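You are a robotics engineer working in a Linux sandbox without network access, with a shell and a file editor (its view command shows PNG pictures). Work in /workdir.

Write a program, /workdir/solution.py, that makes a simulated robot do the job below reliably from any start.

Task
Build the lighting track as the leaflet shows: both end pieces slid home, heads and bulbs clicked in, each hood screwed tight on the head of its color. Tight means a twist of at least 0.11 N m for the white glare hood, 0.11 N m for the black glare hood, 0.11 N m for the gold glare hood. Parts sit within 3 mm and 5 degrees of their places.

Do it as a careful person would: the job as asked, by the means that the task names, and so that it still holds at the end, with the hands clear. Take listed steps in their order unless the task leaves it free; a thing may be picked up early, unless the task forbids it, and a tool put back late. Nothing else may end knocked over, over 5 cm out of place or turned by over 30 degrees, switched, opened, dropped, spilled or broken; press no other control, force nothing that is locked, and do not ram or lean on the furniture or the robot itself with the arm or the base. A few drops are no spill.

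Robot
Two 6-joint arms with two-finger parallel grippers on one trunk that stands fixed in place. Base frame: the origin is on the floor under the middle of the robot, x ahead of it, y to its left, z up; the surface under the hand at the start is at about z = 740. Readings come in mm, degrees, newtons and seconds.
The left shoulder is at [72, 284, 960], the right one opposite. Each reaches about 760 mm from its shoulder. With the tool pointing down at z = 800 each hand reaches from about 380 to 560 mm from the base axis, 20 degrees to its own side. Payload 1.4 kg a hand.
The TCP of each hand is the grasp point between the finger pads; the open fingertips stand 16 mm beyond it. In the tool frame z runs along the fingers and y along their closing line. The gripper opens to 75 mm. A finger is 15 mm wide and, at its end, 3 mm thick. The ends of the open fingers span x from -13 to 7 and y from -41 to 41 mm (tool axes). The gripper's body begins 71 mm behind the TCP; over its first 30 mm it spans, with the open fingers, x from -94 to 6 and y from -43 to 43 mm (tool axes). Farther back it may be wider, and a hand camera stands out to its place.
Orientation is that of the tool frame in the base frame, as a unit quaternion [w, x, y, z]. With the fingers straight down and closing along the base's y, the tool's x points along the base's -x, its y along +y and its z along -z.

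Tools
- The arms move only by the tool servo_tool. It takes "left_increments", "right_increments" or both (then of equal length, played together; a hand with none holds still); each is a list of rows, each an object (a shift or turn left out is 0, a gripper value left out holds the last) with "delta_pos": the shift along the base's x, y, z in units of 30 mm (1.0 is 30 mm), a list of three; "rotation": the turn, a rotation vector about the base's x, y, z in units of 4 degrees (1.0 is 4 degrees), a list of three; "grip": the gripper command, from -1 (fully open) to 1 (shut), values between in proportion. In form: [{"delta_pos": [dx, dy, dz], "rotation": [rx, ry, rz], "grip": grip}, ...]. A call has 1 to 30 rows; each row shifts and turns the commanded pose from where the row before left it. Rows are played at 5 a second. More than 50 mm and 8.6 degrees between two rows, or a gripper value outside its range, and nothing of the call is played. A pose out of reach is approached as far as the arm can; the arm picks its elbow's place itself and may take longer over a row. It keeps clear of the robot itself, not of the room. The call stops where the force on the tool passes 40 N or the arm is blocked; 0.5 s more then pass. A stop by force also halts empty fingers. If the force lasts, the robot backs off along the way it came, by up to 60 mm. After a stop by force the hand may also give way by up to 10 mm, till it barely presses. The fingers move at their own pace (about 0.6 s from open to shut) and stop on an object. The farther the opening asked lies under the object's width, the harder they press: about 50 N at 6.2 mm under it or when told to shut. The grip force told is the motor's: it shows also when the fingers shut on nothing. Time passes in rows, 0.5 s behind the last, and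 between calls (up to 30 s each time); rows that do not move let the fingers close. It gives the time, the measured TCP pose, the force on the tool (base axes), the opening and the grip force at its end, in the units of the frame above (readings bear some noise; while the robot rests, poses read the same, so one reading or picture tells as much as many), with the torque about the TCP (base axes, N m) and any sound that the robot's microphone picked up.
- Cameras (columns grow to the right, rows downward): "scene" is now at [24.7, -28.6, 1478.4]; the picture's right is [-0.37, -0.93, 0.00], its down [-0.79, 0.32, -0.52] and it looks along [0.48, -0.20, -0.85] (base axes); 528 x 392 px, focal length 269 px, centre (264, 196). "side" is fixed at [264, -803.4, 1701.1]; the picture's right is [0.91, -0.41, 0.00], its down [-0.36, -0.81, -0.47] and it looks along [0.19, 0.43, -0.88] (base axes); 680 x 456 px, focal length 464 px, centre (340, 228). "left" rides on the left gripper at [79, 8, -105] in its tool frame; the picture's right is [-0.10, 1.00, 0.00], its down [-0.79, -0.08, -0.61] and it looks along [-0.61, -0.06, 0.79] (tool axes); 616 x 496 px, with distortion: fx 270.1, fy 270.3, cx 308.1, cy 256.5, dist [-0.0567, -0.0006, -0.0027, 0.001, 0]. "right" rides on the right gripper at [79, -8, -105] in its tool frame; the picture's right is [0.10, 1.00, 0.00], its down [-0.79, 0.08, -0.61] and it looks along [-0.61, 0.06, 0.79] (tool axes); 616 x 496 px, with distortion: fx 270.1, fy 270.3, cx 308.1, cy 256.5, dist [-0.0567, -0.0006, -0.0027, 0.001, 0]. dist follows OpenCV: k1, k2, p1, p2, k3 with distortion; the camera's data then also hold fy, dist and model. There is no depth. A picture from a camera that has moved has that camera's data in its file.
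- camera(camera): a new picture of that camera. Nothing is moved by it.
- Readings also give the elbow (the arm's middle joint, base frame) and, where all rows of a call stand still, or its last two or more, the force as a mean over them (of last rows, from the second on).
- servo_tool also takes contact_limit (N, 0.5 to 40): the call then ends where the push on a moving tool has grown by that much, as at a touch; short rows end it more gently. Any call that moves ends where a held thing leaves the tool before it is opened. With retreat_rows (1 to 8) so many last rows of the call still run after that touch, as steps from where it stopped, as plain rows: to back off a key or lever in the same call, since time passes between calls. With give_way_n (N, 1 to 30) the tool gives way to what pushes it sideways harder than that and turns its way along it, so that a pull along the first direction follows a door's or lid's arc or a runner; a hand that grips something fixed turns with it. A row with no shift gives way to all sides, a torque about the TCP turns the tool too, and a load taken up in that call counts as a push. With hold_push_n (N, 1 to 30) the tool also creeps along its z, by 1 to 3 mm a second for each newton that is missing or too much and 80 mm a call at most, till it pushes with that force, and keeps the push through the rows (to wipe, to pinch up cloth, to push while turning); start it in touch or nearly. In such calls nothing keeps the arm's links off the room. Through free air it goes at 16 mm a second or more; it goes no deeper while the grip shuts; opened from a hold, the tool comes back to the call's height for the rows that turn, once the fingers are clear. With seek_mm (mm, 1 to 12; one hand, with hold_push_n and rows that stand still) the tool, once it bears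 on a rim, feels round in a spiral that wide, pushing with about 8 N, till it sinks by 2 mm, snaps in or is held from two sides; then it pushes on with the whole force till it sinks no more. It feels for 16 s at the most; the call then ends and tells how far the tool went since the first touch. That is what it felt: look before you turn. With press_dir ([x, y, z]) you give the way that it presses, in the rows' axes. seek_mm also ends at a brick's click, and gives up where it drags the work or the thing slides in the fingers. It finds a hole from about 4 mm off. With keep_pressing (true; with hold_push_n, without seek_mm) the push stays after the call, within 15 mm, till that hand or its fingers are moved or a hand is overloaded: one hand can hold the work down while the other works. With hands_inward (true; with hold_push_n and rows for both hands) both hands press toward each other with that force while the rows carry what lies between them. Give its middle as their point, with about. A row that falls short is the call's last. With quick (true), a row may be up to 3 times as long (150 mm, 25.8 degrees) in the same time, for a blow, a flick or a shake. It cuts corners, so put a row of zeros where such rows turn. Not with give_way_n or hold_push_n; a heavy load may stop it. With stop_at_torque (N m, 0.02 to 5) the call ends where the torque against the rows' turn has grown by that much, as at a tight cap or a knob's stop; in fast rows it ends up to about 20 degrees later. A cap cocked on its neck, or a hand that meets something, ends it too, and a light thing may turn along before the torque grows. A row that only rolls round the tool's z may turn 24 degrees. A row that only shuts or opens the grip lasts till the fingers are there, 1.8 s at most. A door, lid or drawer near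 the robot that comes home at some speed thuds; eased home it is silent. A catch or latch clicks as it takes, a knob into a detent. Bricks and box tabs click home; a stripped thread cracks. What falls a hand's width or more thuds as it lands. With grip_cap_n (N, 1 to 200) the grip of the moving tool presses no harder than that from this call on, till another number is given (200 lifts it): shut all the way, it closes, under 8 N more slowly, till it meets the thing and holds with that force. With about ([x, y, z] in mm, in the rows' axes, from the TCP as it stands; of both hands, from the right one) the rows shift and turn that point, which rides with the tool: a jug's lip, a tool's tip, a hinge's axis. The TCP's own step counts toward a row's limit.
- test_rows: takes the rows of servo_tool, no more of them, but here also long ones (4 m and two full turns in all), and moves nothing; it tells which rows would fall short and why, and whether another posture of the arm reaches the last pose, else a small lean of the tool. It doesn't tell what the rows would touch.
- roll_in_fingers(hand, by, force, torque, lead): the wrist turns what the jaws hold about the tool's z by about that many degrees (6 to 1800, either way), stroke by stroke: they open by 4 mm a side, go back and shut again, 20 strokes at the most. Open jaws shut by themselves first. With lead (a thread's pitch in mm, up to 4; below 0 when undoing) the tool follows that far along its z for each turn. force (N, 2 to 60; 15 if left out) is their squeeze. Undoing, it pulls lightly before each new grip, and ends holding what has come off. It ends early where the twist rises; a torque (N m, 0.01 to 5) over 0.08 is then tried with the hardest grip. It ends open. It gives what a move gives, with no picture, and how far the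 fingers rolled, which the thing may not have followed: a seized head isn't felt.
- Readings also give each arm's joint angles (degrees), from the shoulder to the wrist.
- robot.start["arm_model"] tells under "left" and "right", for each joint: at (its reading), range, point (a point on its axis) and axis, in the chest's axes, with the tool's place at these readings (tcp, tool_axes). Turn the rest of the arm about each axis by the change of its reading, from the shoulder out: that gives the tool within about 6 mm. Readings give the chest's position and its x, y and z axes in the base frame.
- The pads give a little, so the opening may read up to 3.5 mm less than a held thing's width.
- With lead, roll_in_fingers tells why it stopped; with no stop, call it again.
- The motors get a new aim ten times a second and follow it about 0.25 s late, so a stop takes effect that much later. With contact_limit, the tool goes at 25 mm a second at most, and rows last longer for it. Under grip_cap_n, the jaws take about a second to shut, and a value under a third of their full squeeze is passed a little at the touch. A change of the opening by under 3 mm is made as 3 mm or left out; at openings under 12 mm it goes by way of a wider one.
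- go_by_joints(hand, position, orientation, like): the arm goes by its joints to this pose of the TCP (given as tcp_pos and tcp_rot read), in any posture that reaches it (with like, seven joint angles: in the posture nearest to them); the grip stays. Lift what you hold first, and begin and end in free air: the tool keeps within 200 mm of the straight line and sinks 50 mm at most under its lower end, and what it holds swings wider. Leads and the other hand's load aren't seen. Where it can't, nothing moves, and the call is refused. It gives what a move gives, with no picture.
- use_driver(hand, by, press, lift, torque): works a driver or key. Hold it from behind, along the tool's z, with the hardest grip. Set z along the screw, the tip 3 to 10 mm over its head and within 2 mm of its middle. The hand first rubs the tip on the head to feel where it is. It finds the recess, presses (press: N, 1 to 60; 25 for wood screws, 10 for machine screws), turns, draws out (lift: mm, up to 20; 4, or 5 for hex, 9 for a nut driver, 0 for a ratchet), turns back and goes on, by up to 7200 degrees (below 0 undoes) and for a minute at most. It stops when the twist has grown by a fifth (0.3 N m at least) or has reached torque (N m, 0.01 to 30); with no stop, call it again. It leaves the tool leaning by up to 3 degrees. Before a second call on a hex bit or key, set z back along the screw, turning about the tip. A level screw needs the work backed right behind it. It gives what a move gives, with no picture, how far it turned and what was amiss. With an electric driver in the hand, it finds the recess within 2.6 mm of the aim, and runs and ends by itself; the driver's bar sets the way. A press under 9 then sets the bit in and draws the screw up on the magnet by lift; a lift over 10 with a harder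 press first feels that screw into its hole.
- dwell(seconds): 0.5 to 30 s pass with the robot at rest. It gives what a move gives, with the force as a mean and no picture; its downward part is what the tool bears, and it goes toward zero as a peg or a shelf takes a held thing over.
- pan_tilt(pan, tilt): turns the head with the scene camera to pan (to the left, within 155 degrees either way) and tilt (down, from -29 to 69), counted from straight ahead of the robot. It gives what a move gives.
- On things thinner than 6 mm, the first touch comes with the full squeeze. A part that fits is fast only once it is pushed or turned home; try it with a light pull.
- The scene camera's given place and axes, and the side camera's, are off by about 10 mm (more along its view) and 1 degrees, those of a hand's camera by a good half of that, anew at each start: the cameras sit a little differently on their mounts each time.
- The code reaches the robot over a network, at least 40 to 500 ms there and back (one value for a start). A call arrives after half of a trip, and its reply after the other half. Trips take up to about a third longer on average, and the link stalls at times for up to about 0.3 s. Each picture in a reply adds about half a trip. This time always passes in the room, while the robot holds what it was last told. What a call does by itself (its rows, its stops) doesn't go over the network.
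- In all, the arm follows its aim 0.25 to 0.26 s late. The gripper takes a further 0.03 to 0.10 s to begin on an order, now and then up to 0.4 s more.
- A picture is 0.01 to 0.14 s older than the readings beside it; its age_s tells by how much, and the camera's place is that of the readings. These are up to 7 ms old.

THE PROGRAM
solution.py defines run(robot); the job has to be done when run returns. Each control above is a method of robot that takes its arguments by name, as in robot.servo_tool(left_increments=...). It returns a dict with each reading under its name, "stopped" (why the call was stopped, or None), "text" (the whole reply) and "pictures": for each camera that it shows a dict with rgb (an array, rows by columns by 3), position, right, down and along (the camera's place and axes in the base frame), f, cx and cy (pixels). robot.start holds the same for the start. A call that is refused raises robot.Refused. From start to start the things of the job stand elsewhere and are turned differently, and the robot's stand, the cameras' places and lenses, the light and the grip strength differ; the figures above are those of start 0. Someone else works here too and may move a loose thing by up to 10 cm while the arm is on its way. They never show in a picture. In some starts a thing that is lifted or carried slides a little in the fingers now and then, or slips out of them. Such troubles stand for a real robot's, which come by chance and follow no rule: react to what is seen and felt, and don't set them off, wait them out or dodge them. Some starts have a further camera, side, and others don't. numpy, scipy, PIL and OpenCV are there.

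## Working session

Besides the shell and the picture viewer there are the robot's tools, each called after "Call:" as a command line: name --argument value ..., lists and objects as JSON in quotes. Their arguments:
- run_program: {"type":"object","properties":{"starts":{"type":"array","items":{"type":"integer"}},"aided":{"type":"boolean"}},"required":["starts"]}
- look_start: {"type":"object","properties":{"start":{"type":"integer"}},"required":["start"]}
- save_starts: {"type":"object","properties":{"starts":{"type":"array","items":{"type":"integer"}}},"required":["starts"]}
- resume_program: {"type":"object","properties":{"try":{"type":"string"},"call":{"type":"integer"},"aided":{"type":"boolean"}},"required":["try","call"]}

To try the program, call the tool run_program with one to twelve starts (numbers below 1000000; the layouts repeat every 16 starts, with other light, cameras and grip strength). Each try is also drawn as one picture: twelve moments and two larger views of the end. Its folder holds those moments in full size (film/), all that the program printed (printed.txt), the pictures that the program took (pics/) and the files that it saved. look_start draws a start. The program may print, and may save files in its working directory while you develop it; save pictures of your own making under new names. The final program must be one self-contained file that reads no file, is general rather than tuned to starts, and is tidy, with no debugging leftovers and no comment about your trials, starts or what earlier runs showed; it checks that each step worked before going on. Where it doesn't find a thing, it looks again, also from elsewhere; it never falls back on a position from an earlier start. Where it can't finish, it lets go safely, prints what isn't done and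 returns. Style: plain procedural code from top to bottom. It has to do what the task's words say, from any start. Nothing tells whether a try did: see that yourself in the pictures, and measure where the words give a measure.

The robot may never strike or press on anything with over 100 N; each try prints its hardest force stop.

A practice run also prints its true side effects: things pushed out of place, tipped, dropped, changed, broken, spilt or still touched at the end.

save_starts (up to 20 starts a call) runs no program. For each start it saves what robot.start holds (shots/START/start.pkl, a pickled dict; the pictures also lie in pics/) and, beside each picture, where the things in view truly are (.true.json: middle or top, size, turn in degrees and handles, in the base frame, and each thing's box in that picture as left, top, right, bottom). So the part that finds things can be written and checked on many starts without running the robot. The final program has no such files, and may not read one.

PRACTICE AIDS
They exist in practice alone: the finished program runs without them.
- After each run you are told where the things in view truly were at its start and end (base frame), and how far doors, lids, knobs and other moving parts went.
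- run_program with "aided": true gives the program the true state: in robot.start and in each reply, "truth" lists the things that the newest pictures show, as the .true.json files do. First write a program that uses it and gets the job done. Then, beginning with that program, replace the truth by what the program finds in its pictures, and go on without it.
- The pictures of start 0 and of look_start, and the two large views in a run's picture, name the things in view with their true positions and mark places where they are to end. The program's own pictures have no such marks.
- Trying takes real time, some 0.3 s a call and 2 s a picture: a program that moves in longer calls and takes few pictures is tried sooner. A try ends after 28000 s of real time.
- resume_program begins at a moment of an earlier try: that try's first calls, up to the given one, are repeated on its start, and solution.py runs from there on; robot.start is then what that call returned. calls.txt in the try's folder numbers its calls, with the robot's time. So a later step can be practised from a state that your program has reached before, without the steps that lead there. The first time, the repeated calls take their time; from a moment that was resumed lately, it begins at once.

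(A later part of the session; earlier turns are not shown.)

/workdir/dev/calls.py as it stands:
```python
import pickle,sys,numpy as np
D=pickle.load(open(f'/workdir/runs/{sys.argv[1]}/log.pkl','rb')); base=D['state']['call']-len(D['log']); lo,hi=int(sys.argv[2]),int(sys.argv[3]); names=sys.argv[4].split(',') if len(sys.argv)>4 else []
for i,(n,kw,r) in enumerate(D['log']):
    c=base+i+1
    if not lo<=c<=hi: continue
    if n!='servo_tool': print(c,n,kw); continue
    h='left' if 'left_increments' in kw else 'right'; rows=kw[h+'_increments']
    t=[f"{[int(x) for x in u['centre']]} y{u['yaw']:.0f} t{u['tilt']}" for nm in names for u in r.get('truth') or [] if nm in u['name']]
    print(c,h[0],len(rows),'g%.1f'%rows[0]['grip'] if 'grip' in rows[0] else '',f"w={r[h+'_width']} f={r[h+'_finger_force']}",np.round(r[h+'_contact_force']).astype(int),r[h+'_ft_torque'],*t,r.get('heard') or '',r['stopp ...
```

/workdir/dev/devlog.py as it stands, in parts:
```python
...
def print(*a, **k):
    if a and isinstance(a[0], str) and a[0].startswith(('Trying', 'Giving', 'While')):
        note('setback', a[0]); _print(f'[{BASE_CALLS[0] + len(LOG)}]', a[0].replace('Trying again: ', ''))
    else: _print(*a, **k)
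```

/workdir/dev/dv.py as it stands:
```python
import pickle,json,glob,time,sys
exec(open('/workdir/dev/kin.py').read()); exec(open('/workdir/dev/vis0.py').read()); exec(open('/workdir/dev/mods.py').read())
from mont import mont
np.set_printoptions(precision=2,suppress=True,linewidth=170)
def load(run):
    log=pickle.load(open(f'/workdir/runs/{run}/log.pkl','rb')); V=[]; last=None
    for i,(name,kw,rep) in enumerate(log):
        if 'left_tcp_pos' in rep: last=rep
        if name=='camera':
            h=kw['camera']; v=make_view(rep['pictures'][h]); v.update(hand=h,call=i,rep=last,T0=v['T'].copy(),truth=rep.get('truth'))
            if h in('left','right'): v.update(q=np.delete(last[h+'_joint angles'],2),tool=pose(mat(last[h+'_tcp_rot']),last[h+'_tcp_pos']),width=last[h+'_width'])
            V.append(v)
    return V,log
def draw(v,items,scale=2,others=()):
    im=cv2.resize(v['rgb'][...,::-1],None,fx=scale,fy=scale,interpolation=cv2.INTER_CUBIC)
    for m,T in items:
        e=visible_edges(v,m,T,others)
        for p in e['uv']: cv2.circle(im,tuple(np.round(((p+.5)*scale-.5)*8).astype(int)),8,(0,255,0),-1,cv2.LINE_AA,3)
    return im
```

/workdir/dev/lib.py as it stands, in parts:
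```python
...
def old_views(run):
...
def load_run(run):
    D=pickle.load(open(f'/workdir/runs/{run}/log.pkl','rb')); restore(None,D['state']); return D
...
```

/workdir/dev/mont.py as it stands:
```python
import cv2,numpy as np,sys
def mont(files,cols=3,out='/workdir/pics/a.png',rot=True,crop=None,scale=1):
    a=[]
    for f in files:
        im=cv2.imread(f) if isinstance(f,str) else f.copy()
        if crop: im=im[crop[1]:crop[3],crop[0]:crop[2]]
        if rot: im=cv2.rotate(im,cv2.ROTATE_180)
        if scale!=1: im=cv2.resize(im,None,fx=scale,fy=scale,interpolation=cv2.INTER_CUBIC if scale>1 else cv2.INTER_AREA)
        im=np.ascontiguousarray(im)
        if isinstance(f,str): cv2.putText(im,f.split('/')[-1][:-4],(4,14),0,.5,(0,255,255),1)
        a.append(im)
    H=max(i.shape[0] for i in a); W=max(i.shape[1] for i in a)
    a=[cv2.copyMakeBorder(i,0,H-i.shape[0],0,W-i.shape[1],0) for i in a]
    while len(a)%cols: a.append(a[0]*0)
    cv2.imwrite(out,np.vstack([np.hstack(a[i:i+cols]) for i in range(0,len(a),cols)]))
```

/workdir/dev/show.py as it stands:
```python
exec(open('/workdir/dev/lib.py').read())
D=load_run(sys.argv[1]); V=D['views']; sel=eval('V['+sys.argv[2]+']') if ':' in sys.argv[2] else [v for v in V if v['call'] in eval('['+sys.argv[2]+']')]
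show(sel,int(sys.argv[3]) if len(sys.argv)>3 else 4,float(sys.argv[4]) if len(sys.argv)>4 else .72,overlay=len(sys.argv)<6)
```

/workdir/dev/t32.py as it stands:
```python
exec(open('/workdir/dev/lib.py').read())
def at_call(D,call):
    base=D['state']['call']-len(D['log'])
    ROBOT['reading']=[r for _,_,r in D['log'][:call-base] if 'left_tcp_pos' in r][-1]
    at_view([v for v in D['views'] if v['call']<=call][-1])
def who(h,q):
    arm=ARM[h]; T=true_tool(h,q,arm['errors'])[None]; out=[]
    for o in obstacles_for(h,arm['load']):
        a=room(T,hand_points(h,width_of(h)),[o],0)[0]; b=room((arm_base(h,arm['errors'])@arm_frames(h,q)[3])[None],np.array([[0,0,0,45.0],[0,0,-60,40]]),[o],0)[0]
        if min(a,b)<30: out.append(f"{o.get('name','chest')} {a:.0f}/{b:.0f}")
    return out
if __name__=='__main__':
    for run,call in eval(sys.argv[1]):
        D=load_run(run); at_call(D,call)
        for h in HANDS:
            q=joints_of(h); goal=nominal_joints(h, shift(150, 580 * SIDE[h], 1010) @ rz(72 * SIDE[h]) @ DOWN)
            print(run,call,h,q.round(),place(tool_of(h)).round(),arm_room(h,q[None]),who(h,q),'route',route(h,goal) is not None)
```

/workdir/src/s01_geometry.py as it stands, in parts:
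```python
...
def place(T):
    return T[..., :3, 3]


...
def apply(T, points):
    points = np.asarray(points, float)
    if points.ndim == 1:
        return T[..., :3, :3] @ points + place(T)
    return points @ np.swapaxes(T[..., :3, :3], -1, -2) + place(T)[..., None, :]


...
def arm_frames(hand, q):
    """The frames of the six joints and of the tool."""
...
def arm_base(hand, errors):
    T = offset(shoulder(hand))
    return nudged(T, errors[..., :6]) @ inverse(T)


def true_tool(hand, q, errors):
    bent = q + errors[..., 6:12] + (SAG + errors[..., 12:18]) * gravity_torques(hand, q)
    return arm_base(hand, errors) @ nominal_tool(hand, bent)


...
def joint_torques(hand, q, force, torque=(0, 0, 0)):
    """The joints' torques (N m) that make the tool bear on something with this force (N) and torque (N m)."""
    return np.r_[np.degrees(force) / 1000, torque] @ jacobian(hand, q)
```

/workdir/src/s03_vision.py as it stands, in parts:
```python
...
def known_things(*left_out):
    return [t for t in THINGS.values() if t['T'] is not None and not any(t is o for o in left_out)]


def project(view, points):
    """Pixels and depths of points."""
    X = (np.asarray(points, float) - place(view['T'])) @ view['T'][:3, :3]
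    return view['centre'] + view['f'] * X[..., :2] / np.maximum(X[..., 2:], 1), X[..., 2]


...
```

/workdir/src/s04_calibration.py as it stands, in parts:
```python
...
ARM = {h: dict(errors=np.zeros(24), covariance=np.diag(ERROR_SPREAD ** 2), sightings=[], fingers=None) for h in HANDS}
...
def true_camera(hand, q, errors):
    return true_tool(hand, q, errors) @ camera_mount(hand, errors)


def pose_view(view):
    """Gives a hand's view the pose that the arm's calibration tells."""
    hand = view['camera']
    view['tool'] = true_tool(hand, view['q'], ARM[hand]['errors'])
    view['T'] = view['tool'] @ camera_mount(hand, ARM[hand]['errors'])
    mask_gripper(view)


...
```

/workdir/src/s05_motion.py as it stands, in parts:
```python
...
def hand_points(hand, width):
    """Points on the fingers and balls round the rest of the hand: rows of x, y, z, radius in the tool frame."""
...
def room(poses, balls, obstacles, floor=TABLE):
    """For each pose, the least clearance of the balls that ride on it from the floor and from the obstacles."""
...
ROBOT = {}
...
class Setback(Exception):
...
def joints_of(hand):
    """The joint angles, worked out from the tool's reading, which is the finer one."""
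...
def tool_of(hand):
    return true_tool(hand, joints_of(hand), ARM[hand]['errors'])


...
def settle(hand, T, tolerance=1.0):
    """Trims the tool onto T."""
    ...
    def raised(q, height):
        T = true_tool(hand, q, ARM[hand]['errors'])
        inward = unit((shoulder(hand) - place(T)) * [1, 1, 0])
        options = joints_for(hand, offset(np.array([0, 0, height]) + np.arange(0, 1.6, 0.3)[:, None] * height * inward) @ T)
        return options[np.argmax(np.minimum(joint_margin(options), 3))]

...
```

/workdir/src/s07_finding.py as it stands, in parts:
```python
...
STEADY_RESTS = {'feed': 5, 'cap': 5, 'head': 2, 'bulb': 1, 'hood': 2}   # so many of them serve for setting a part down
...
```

```bash
cd /workdir; export OMP_NUM_THREADS=1; python dev/calls.py 026_start3 366 378 "gold track" | cut -c1-170; for s in 0 1 2 3 6 14; do python dev/calls.py 026_start$s 0 999 | grep -E "stopped|thud|left the tool|pop|crack" | cut -c1-200 | sed "s/^/s$s /"; done; python dev/calls.py 026_start2 56 80 "power feed" | cut -c1-150;  python dev/calls.py 026_start2 326 339 "gold track" | cut -c1-150
```

```text
366 camera {'camera': 'left'}
367 l 5  w=56.9 f=55.9 [-1  1  2] [-0.05, 0.09, 0.06] [412, -34, 817] y82 t0  
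368 l 10  w=56.9 f=55.9 [ 0 -8 -5] [-0.05, -0.03, -0.02] [414, -32, 865] y83 t1  
369 camera {'camera': 'left'}
370 l 30  w=56.9 f=55.6 [ 2 -2 -3] [0.11, -0.01, -0.07] [275, -12, 906] y-157 t73  
371 l 8  w=56.9 f=55.6 [0 0 0] [0.12, -0.02, -0.1] [269, -21, 819] y-151 t74  
372 camera {'camera': 'left'}
373 l 9  w=0.0 f=41.3 [ 2 -1 -3] [-0.08, 0.03, 0.04] [246, -65, 766] y-103 t75  stopped in row 7 (left hand): the held thing left the tool; the commanded pose is now the 
374 l 1 g-1.0 w=75.0 f=0.0 [ 2 -1 -1] [0.0, 0.02, 0.07] [247, -66, 766] y-102 t74  
375 l 15  w=75.0 f=0.0 [ 1 -1  0] [-0.03, 0.05, -0.07] [247, -66, 766] y-102 t74  
376 camera {'camera': 'left'}
377 l 13  w=75.0 f=0.1 [-4  6 -2] [-0.04, 0.09, 0.05] [247, -66, 766] y-102 t74  
378 camera {'camera': 'left'}
s2 335 r 8  w=73.7 f=0.0 [-2 -4 18] [-2.22, -0.49, -0.03]  stopped in row 1 (right hand): the force on the tool passed its limit at 41 N (the readings are from after the stop); the commanded pose is now 
s2 337 r 1 g1.0 w=63.8 f=0.1 [ 3 -2  6] [-1.04, -0.22, 0.02]  stopped in row 1 (right hand): the force on the tool passed its limit at 40 N (the readings are from after the stop); the commanded pose is n
s3 373 l 9  w=0.0 f=41.3 [ 2 -1 -3] [-0.08, 0.03, 0.04]  stopped in row 7 (left hand): the held thing left the tool; the commanded pose is now the measured one
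s6 188 r 5  w=57.3 f=57.7 [-3 -2 10] [-0.25, 0.21, -0.04]  stopped in row 5 (right hand): the arm was blocked; the commanded pose is now the measured one
s6 189 r 9  w=57.3 f=57.6 [-2 -1 11] [-0.14, 0.22, -0.02] snap stopped in row 9 (right hand): the force on the tool passed its limit at 45 N (the readings are from after the stop); the commanded pose is 
56 l 1 g-1.0 w=74.5 f=0.0 [0 0 0] [-0.02, 0.02, -0.07] [372, 340, 753] y170 t0  
57 l 10  w=74.5 f=0.1 [ 0 -1 -2] [-0.04, 0.0, 0.0] [372, 340, 753] y170 t0  
58 camera {'camera': 'left'}
59 l 1 g-0.4 w=52.4 f=0.0 [ 1 -1 -1] [-0.04, -0.01, 0.02] [372, 340, 753] y170 t0  
60 l 20  w=52.4 f=0.0 [-2 -1  1] [0.03, 0.05, 0.0] [372, 340, 753] y170 t0  
61 camera {'camera': 'left'}
62 l 8  w=52.4 f=0.1 [-2 -1  3] [0.0, 0.07, 0.04] [372, 340, 753] y170 t0  
63 camera {'camera': 'left'}
64 l 7  w=52.4 f=0.0 [-2  1  4] [0.05, 0.06, 0.03] [372, 340, 753] y170 t0  
65 l 1 g1.0 w=35.0 f=50.0 [-2  0  2] [0.03, 0.02, 0.03] [373, 340, 754] y171 t1  
66 l 10  w=35.0 f=49.9 [ 3 -1 -3] [0.05, -0.11, 0.08] [352, 343, 803] y171 t1  
67 camera {'camera': 'left'}
68 l 29  w=35.0 f=50.5 [ 0 -1  1] [0.04, 0.01, -0.06] [295, 155, 827] y-111 t80  
69 camera {'camera': 'left'}
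70 l 9  w=35.0 f=49.8 [1 1 6] [0.04, -0.03, -0.04] [288, 146, 780] y-104 t71  
71 l 7  w=35.0 f=50.0 [ 0  2 11] [-0.07, -0.18, 0.0] [285, 141, 779] y-102 t73  
72 l 1 g-0.4 w=52.1 f=0.1 [-3  1  3] [-0.08, 0.02, -0.02] [286, 149, 776] y70 t90  
73 l 10  w=52.1 f=0.0 [-1 -1 -3] [-0.02, -0.03, 0.09] [286, 149, 776] y70 t90  
74 camera {'camera': 'left'}
75 l 1 g-1.0 w=74.9 f=0.0 [ 0  0 -2] [-0.02, -0.02, 0.03] [286, 149, 776] y70 t90  
76 l 14  w=74.9 f=0.0 [-1  1 -3] [-0.05, -0.02, 0.03] [286, 149, 776] y70 t90  
77 camera {'camera': 'left'}
78 l 9  w=74.9 f=0.0 [-6  4 -3] [0.01, 0.08, -0.03] [286, 149, 776] y70 t90  
79 camera {'camera': 'left'}
80 l 1 g-0.4 w=52.8 f=0.1 [ 2 -2  2] [0.03, 0.04, -0.03] [286, 149, 776] y70 t90  
326 r 1 g-1.0 w=74.5 f=0.1 [0 0 0] [-0.02, 0.04, -0.04] [286, -7, 766] y31 t74  
327 r 1 g-1.0 w=74.5 f=0.1 [ 0 -1  0] [-0.04, 0.03, -0.03] [286, -7, 766] y31 t74  
328 r 24  w=74.5 f=0.1 [-1  0  3] [-0.08, -0.03, -0.02] [286, -7, 766] y31 t74  
329 camera {'camera': 'right'}
330 r 8  w=74.5 f=0.0 [-3 -1  3] [0.03, 0.04, 0.07] [286, -7, 766] y31 t74  
331 camera {'camera': 'right'}
332 r 8  w=74.1 f=0.1 [-3 -9 22] [-2.69, -0.48, -0.25] [286, -7, 766] y31 t74  
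333 r 7  w=73.7 f=0.0 [ -2 -11  34] [-4.34, -0.78, -0.43] [286, -7, 766] y31 t74  
334 r 7  w=73.3 f=0.0 [ -2 -11  38] [-4.97, -0.83, -0.81] [286, -7, 766] y31 t74  
335 r 8  w=73.7 f=0.0 [-2 -4 18] [-2.22, -0.49, -0.03] [286, -7, 766] y31 t74  stopped in row 1 (right hand): the force on the tool passed its limit a
336 r 8  w=73.3 f=0.0 [ 1 -8 33] [-4.29, -0.8, -0.37] [286, -7, 766] y31 t74  
337 r 1 g1.0 w=63.8 f=0.1 [ 3 -2  6] [-1.04, -0.22, 0.02] [285, -7, 766] y30 t74  stopped in row 1 (right hand): the force on the tool passed its limi
338 r 1 g-1.0 w=74.5 f=0.1 [2 0 7] [-1.15, -0.19, 0.1] [285, -7, 766] y30 t74  
339 r 10  w=74.9 f=0.0 [ 0  2 -3] [-0.05, -0.01, -0.04] [285, -7, 766] y30 t74  
```

```bash
cd /workdir; export OMP_NUM_THREADS=1; cat > dev/t33.py <<'E'
exec(open('/workdir/dev/t32.py').read().split("if __name__")[0])
np.set_printoptions(precision=0)
D=load_run('026_start2')
for c in (331,332,333,334):
    at_call(D,c); h='right'; q=joints_of(h); T=tool_of(h); print(c,q,place(T),'z',T[:3,2]*100,'cam',place(true_camera(h,q,ARM[h]['errors'])),'low',room(T[None],hand_points(h,75),[]),who(h,q),[place(f) for f in arm_frames(h,q)[2:6]])
print([(u['name'],u['centre']) for u in D['log'][331][2]['truth']])
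print([(t['name'],place(t['T'])) for t in known_things()], ARM['right']['errors'][:6])
E
python dev/t33.py; ls runs/026_start2/film; python dev/show.py 026_start2 "329,331" 2 1.0
```

```text
331 [ 25.  32. 133.  -3.  46.  71.] [289. -36. 800.] z [ -9.  71. -70.] cam [234. -81. 917.] low [27.] ['black head 22/40', 'gold head 5/40'] [array([ 204., -234., 1185.]), array([ 317., -183.,  965.]), array([ 338., -173.,  895.]), array([ 338., -173.,  895.])]
332 [ 26.  36. 132.  -8.  47.  75.] [291. -28. 781.] z [ -8.  71. -70.] cam [237. -71. 898.] low [8.] ['bulb 1 28/40', 'black head 18/40', 'gold head 5/40'] [array([ 218., -223., 1173.]), array([ 315., -176.,  945.]), array([ 338., -165.,  876.]), array([ 338., -165.,  876.])]
333 [ 26.  36. 132.  -9.  47.  75.] [290. -27. 779.] z [ -8.  70. -70.] cam [236. -71. 897.] low [7.] ['bulb 1 27/40', 'black head 18/40', 'gold head 6/40'] [array([ 219., -223., 1173.]), array([ 314., -176.,  944.]), array([ 337., -165.,  874.]), array([ 337., -165.,  874.])]
334 [ 26.  37. 132.  -9.  47.  75.] [289. -28. 777.] z [ -9.  70. -71.] cam [235. -71. 895.] low [4.] ['bulb 1 26/40', 'black head 20/40', 'gold head 7/40'] [array([ 221., -222., 1171.]), array([ 314., -176.,  941.]), array([ 336., -165.,  872.]), array([ 336., -165.,  872.])]
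[('power feed', [461.0, 130.0, 765.0]), ('end cap', [461.0, -275.0, 765.0]), ('white track head', [461.0, 30.0, 806.0]), ('black track head', [460.0, -80.0, 806.0]), ('gold track head', [286.0, -7.0, 766.0]), ('spot bulb', [687.0, -246.0, 759.0]), ('spot bulb', [590.0, -529.0, 765.0]), ('spot bulb', [291.0, -215.0, 765.0]), ('white glare hood', [664.0, -380.0, 763.0]), ('black glare hood', [539.0, -429.0, 763.0]), ('gold glare hood', [329.0, -574.0, 763.0]), ('head block', [561.0, 190.0, 751.0]), ('bulb block', [617.0, -197.0, 751.0])]
[('track', array([454., -78., 740.])), ('leaflet', array([787.,  41., 873.])), ('head block', array([555., 193., 751.])), ('bulb block', array([ 610., -196.,  751.])), ('power feed', array([454., 132., 765.])), ('end cap', array([ 453., -271.,  765.])), ('white head', array([454.,  32., 806.])), ('bulb 1', array([ 283., -213.,  766.])), ('white hood', array([ 657., -380.,  763.])), ('black head', array([454., -78., 806.])), ('bulb 2', array([ 679., -245.,  759.])), ('black hood', array([ 534., -431.,  763.])), ('gold head', array([278.,  -4., 765.])), ('bulb 3', array([ 583., -532.,  766.])), ('gold hood', array([ 320., -577.,  763.]))] [ 0.  5. -4. -0. -1. -0.]
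00_0s.png
01_42s.png
02_89s.png
03_177s.png
04_267s.png
05_383s.png
06_483s.png
07_667s.png
08_922s.png
09_1147s.png
10_1341s.png
11_1545s.png
```

View /workdir/pics/a.png

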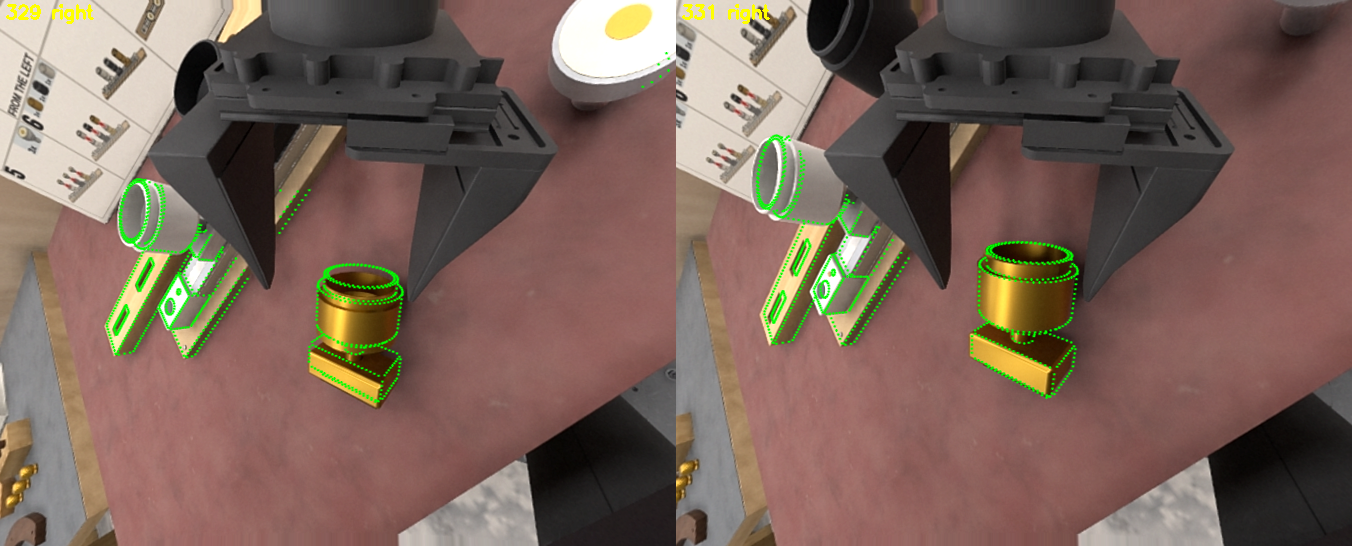

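```bash
cd /workdir; export OMP_NUM_THREADS=1; cat > dev/t33.py <<'E'
exec(open('/workdir/dev/t32.py').read().split("if __name__")[0])
np.set_printoptions(precision=2)
D=load_run('026_start2')
for c in (331,332,333,334,336):
    at_call(D,c); h='right'; q=joints_of(h); r=ROBOT['reading']; print(c,joint_torques(h,q,np.array(r[h+'_contact_force']),np.array(r[h+'_ft_torque'])))
import cv2
ims=[cv2.imread(f) for f in sorted(glob.glob('/workdir/runs/026_start2/film/*'))]; print(ims[0].shape)
mont([cv2.resize(i,None,fx=1,fy=1) for i in (ims[4],ims[5],ims[6],ims[7])],2,rot=False)
E
python dev/t33.py; grep -E "^33[1-4] " runs/026_start2/calls.txt
```

```text
331 [ 0.51 -0.44  0.61  0.36 -0.61 -0.06]
332 [-1.61 -5.07 -0.18  0.77 -0.16  0.22]
333 [-2.53 -8.23 -1.57  0.64  0.06  0.49]
334 [-2.78 -9.23 -1.76  0.78  0.1   0.88]
336 [-2.5  -8.49 -2.62  0.16  0.14  0.54]
(400, 640, 3)
331 785.3 s camera
332 788.1 s servo_tool
333 790.3 s servo_tool
334 792.5 s servo_tool
```

View /workdir/pics/a.png

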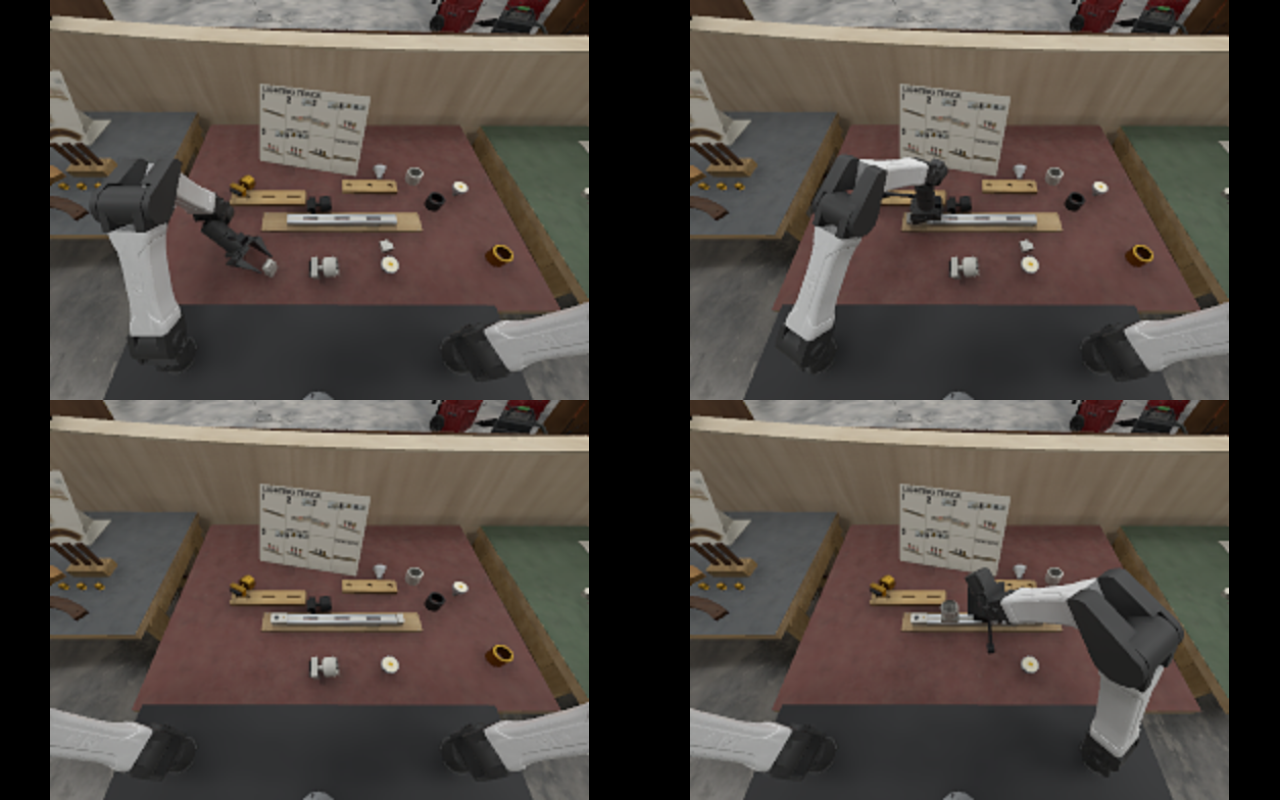

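```bash
cd /workdir; export OMP_NUM_THREADS=1; cat dev/gb.py | head -20; python - <<'E'
import pickle,numpy as np
log=pickle.load(open('/workdir/runs/005_start3/log.pkl','rb'))
print(len(log)); last=None
for i,(n,kw,r) in enumerate(log):
    if 'left_tcp_pos' in r: last=r
    if n=='camera' and i>len(log)-40: print(i,kw,np.round(last['left_tcp_pos']),np.round(last['right_tcp_pos']),last['left_width'],last['right_width'])
E
```

```text
exec(open('/workdir/dev/dv.py').read())
V,log=load('005_start3')
M=model([box(-94,6,-43,43,-101,-71,step=5),box(-74,-14,-30,30,-196,-101,step=5),box(60,102,-14,30,-128,-100,step=5)])
ims=[]
for i in (55,56,57,58):
    v=V[i]; T=pose(mat(v['rep']['right_tcp_rot']),v['rep']['right_tcp_pos'])
    v['rgb']=np.clip(v['rgb']*1.7,0,255).astype(np.uint8)
    ims.append(draw(v,[(M,T)],1.4))
mont(ims,2)
import glob
print(glob.glob('/workdir/runs/005_start3/film/*'))
187
148 {'camera': 'right'} [ 202.  560. 1000.] [394.  16. 910.] 75.0 75.0
151 {'camera': 'right'} [ 202.  560. 1000.] [378.  52. 862.] 75.0 75.0
154 {'camera': 'right'} [ 202.  560. 1000.] [370.  90. 888.] 75.0 75.0
158 {'camera': 'right'} [ 202.  560. 1000.] [ 328. -303.  950.] 75.0 75.0
161 {'camera': 'right'} [ 202.  560. 1000.] [ 328. -304.  950.] 75.0 55.9
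164 {'camera': 'right'} [ 202.  560. 1000.] [ 328. -303.  950.] 75.0 37.9
167 {'camera': 'right'} [ 202.  560. 1000.] [ 328. -303.  950.] 75.0 19.1
170 {'camera': 'right'} [ 202.  560. 1000.] [ 328. -304.  950.] 75.0 0.0
176 {'camera': 'left'} [399.  61. 902.] [ 395. -122.  885.] 75.0 75.0
179 {'camera': 'left'} [326.  51. 898.] [ 395. -122.  885.] 75.0 75.0
183 {'camera': 'left'} [403.  61. 901.] [ 400. -138.  877.] 75.0 75.0
186 {'camera': 'left'} [403.  61. 901.] [ 403. -141.  882.] 75.0 75.0
```

```bash
cd /workdir; export OMP_NUM_THREADS=1; cat > dev/t37.py <<'E'
exec(open('/workdir/dev/lib.py').read())
D=load_run('026_start3'); V,log=old_views('005_start3'); ims=[]
for v in V[55:59]:
    pose_view(v); q=np.delete(v['rep']['right_joint angles'],2); T=true_tool('right',q,ARM['right']['errors'])
    s=1.6; im=cv2.resize(np.clip(v['rgb'][...,::-1]*1.8,0,255).astype(np.uint8),None,fx=s,fy=s,interpolation=cv2.INTER_CUBIC)
    B=hand_points('right',75); B=np.vstack([np.c_[apply(T,B[:,:3]),B[:,3]],np.c_[apply(arm_base('right',ARM['right']['errors'])@arm_frames('right',q)[3],[[0,0,0],[0,0,-60]]),[45,40]]])
    px,d=project(v,B[:,:3])
    for p,z,r in zip(px,d,B[:,3]):
        if z>20: cv2.circle(im,tuple(np.round((p+.5)*s).astype(int)),max(1,int(r*v['f']/z*s)),(0,255,0),1)
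    ims.append(cv2.rotate(im,cv2.ROTATE_180)[100:760,100:900])
mont(ims,2,rot=False)
E
python dev/t37.py
```

```text
(no output)
```

View /workdir/pics/a.png

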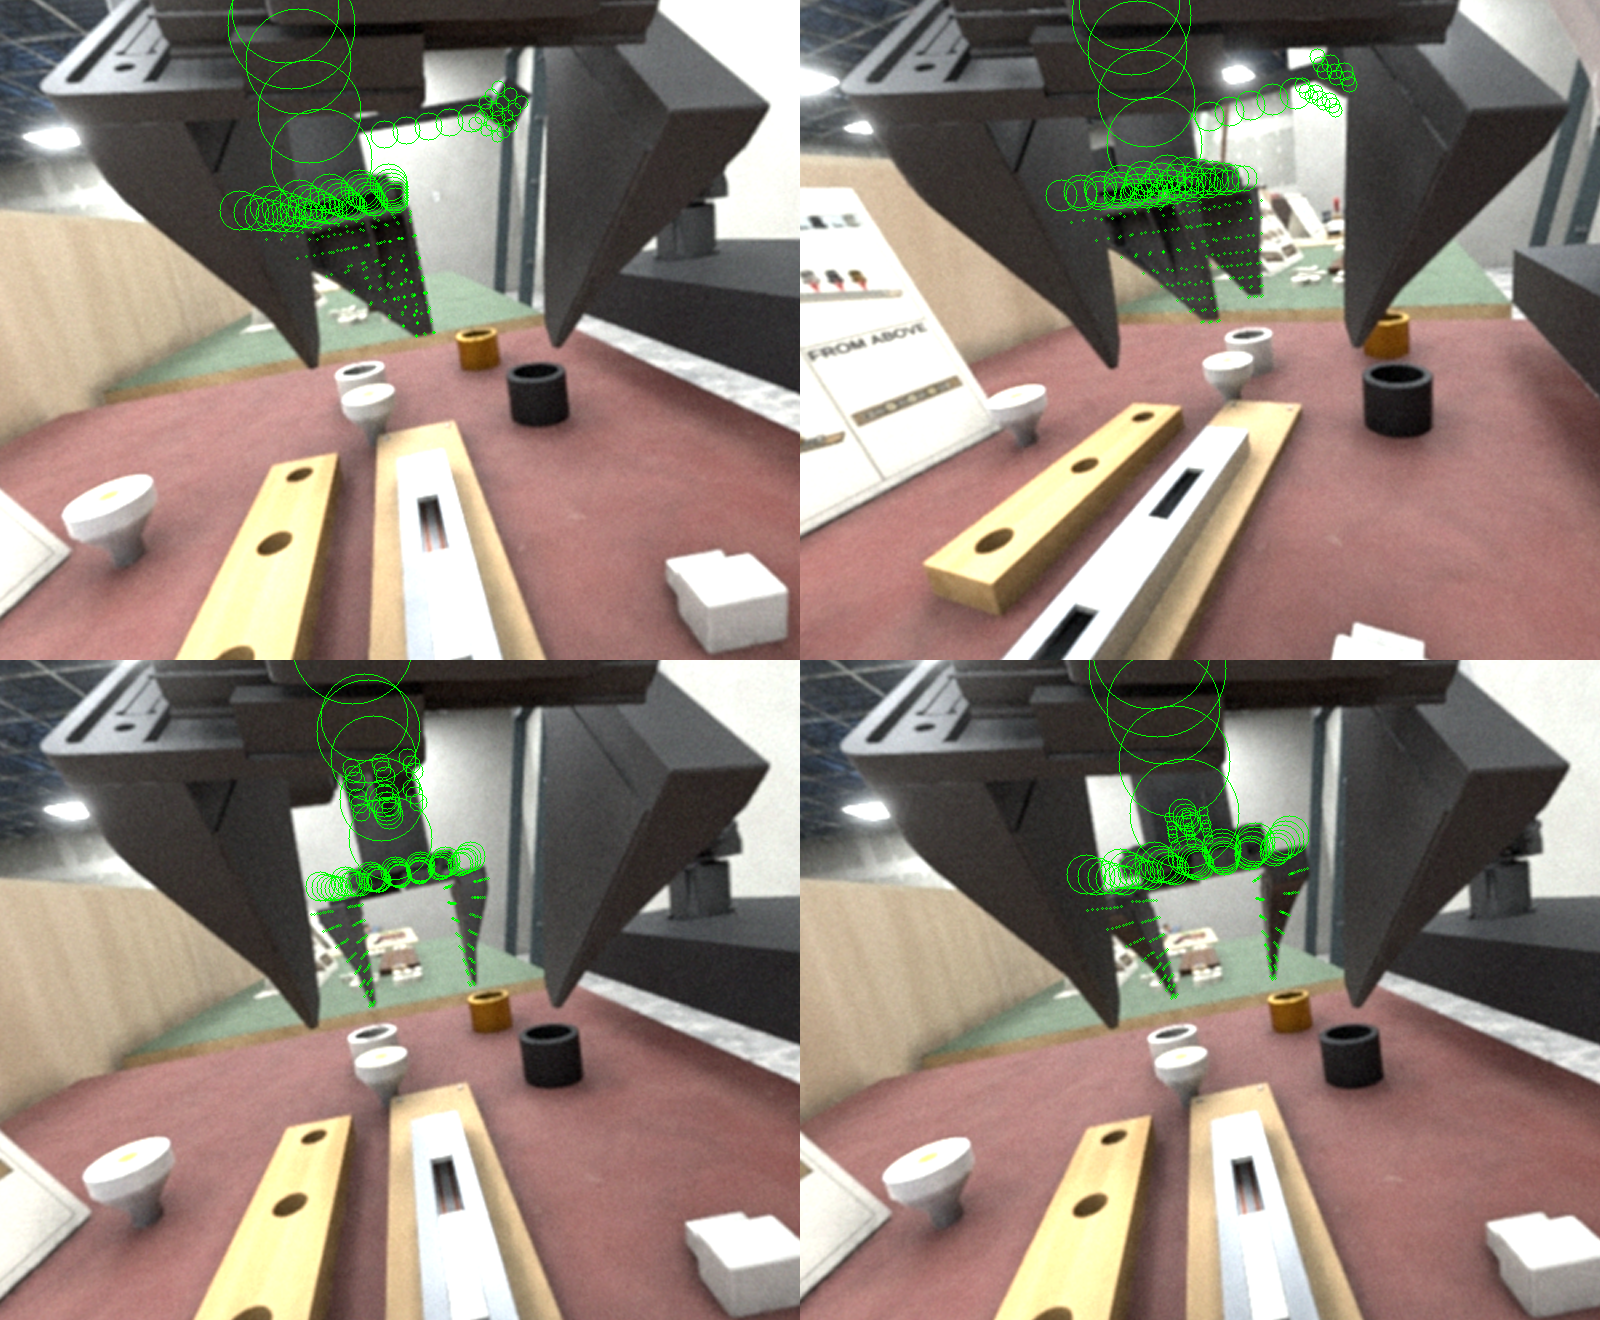

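```bash
cd /workdir; export OMP_NUM_THREADS=1
cat > dev/t38.py <<'E'
# moves of things that no hand was holding
import pickle,sys,glob,numpy as np
for f in sorted(glob.glob(f'/workdir/runs/{sys.argv[1]}*/log.pkl')):
    D=pickle.load(open(f,'rb')); last={}; base=D['state']['call']-len(D['log'])
    for i,(n,kw,r) in enumerate(D['log']):
        if 'left_tcp_pos' not in r: continue
        for t in r.get('truth') or []:
            if 'spot' in t['name']: continue
            c=np.array(t['centre']); d=min(np.linalg.norm(c-r[h+'_tcp_pos']) for h in('left','right')); held=any(r[h+'_finger_force']>5 and np.linalg.norm(c-r[h+'_tcp_pos'])<70 for h in('left','right'))
            if t['name'] in last and not held and not last[t['name']][1] and np.linalg.norm(c-last[t['name']][0])>3.5: print(f.split('/')[3],last[t['name']][2],'->',base+i+1,t['name'],last[t['name']][0],c,'hand at %.0f'%d)
            last[t['name']]=c,held,base+i+1
E
python dev/t38.py 026
```

```text
026_start0 468 -> 469 white glare hood [ 511. -670.  763.] [ 429. -638.  763.] hand at 102
026_start6 132 -> 133 gold glare hood [ 404. -368.  763.] [ 400. -370.  763.] hand at 149
```

```bash
cd /workdir && wc -l src/*.py
```

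```text
  213 src/s01_geometry.py
  150 src/s02_shapes.py
  252 src/s03_vision.py
  124 src/s04_calibration.py
  306 src/s05_motion.py
  171 src/s06_survey.py
  202 src/s07_finding.py
  191 src/s08_planning.py
  161 src/s09_handling.py
  213 src/s10_fitting.py
   93 src/s11_job.py
 2076 total
```

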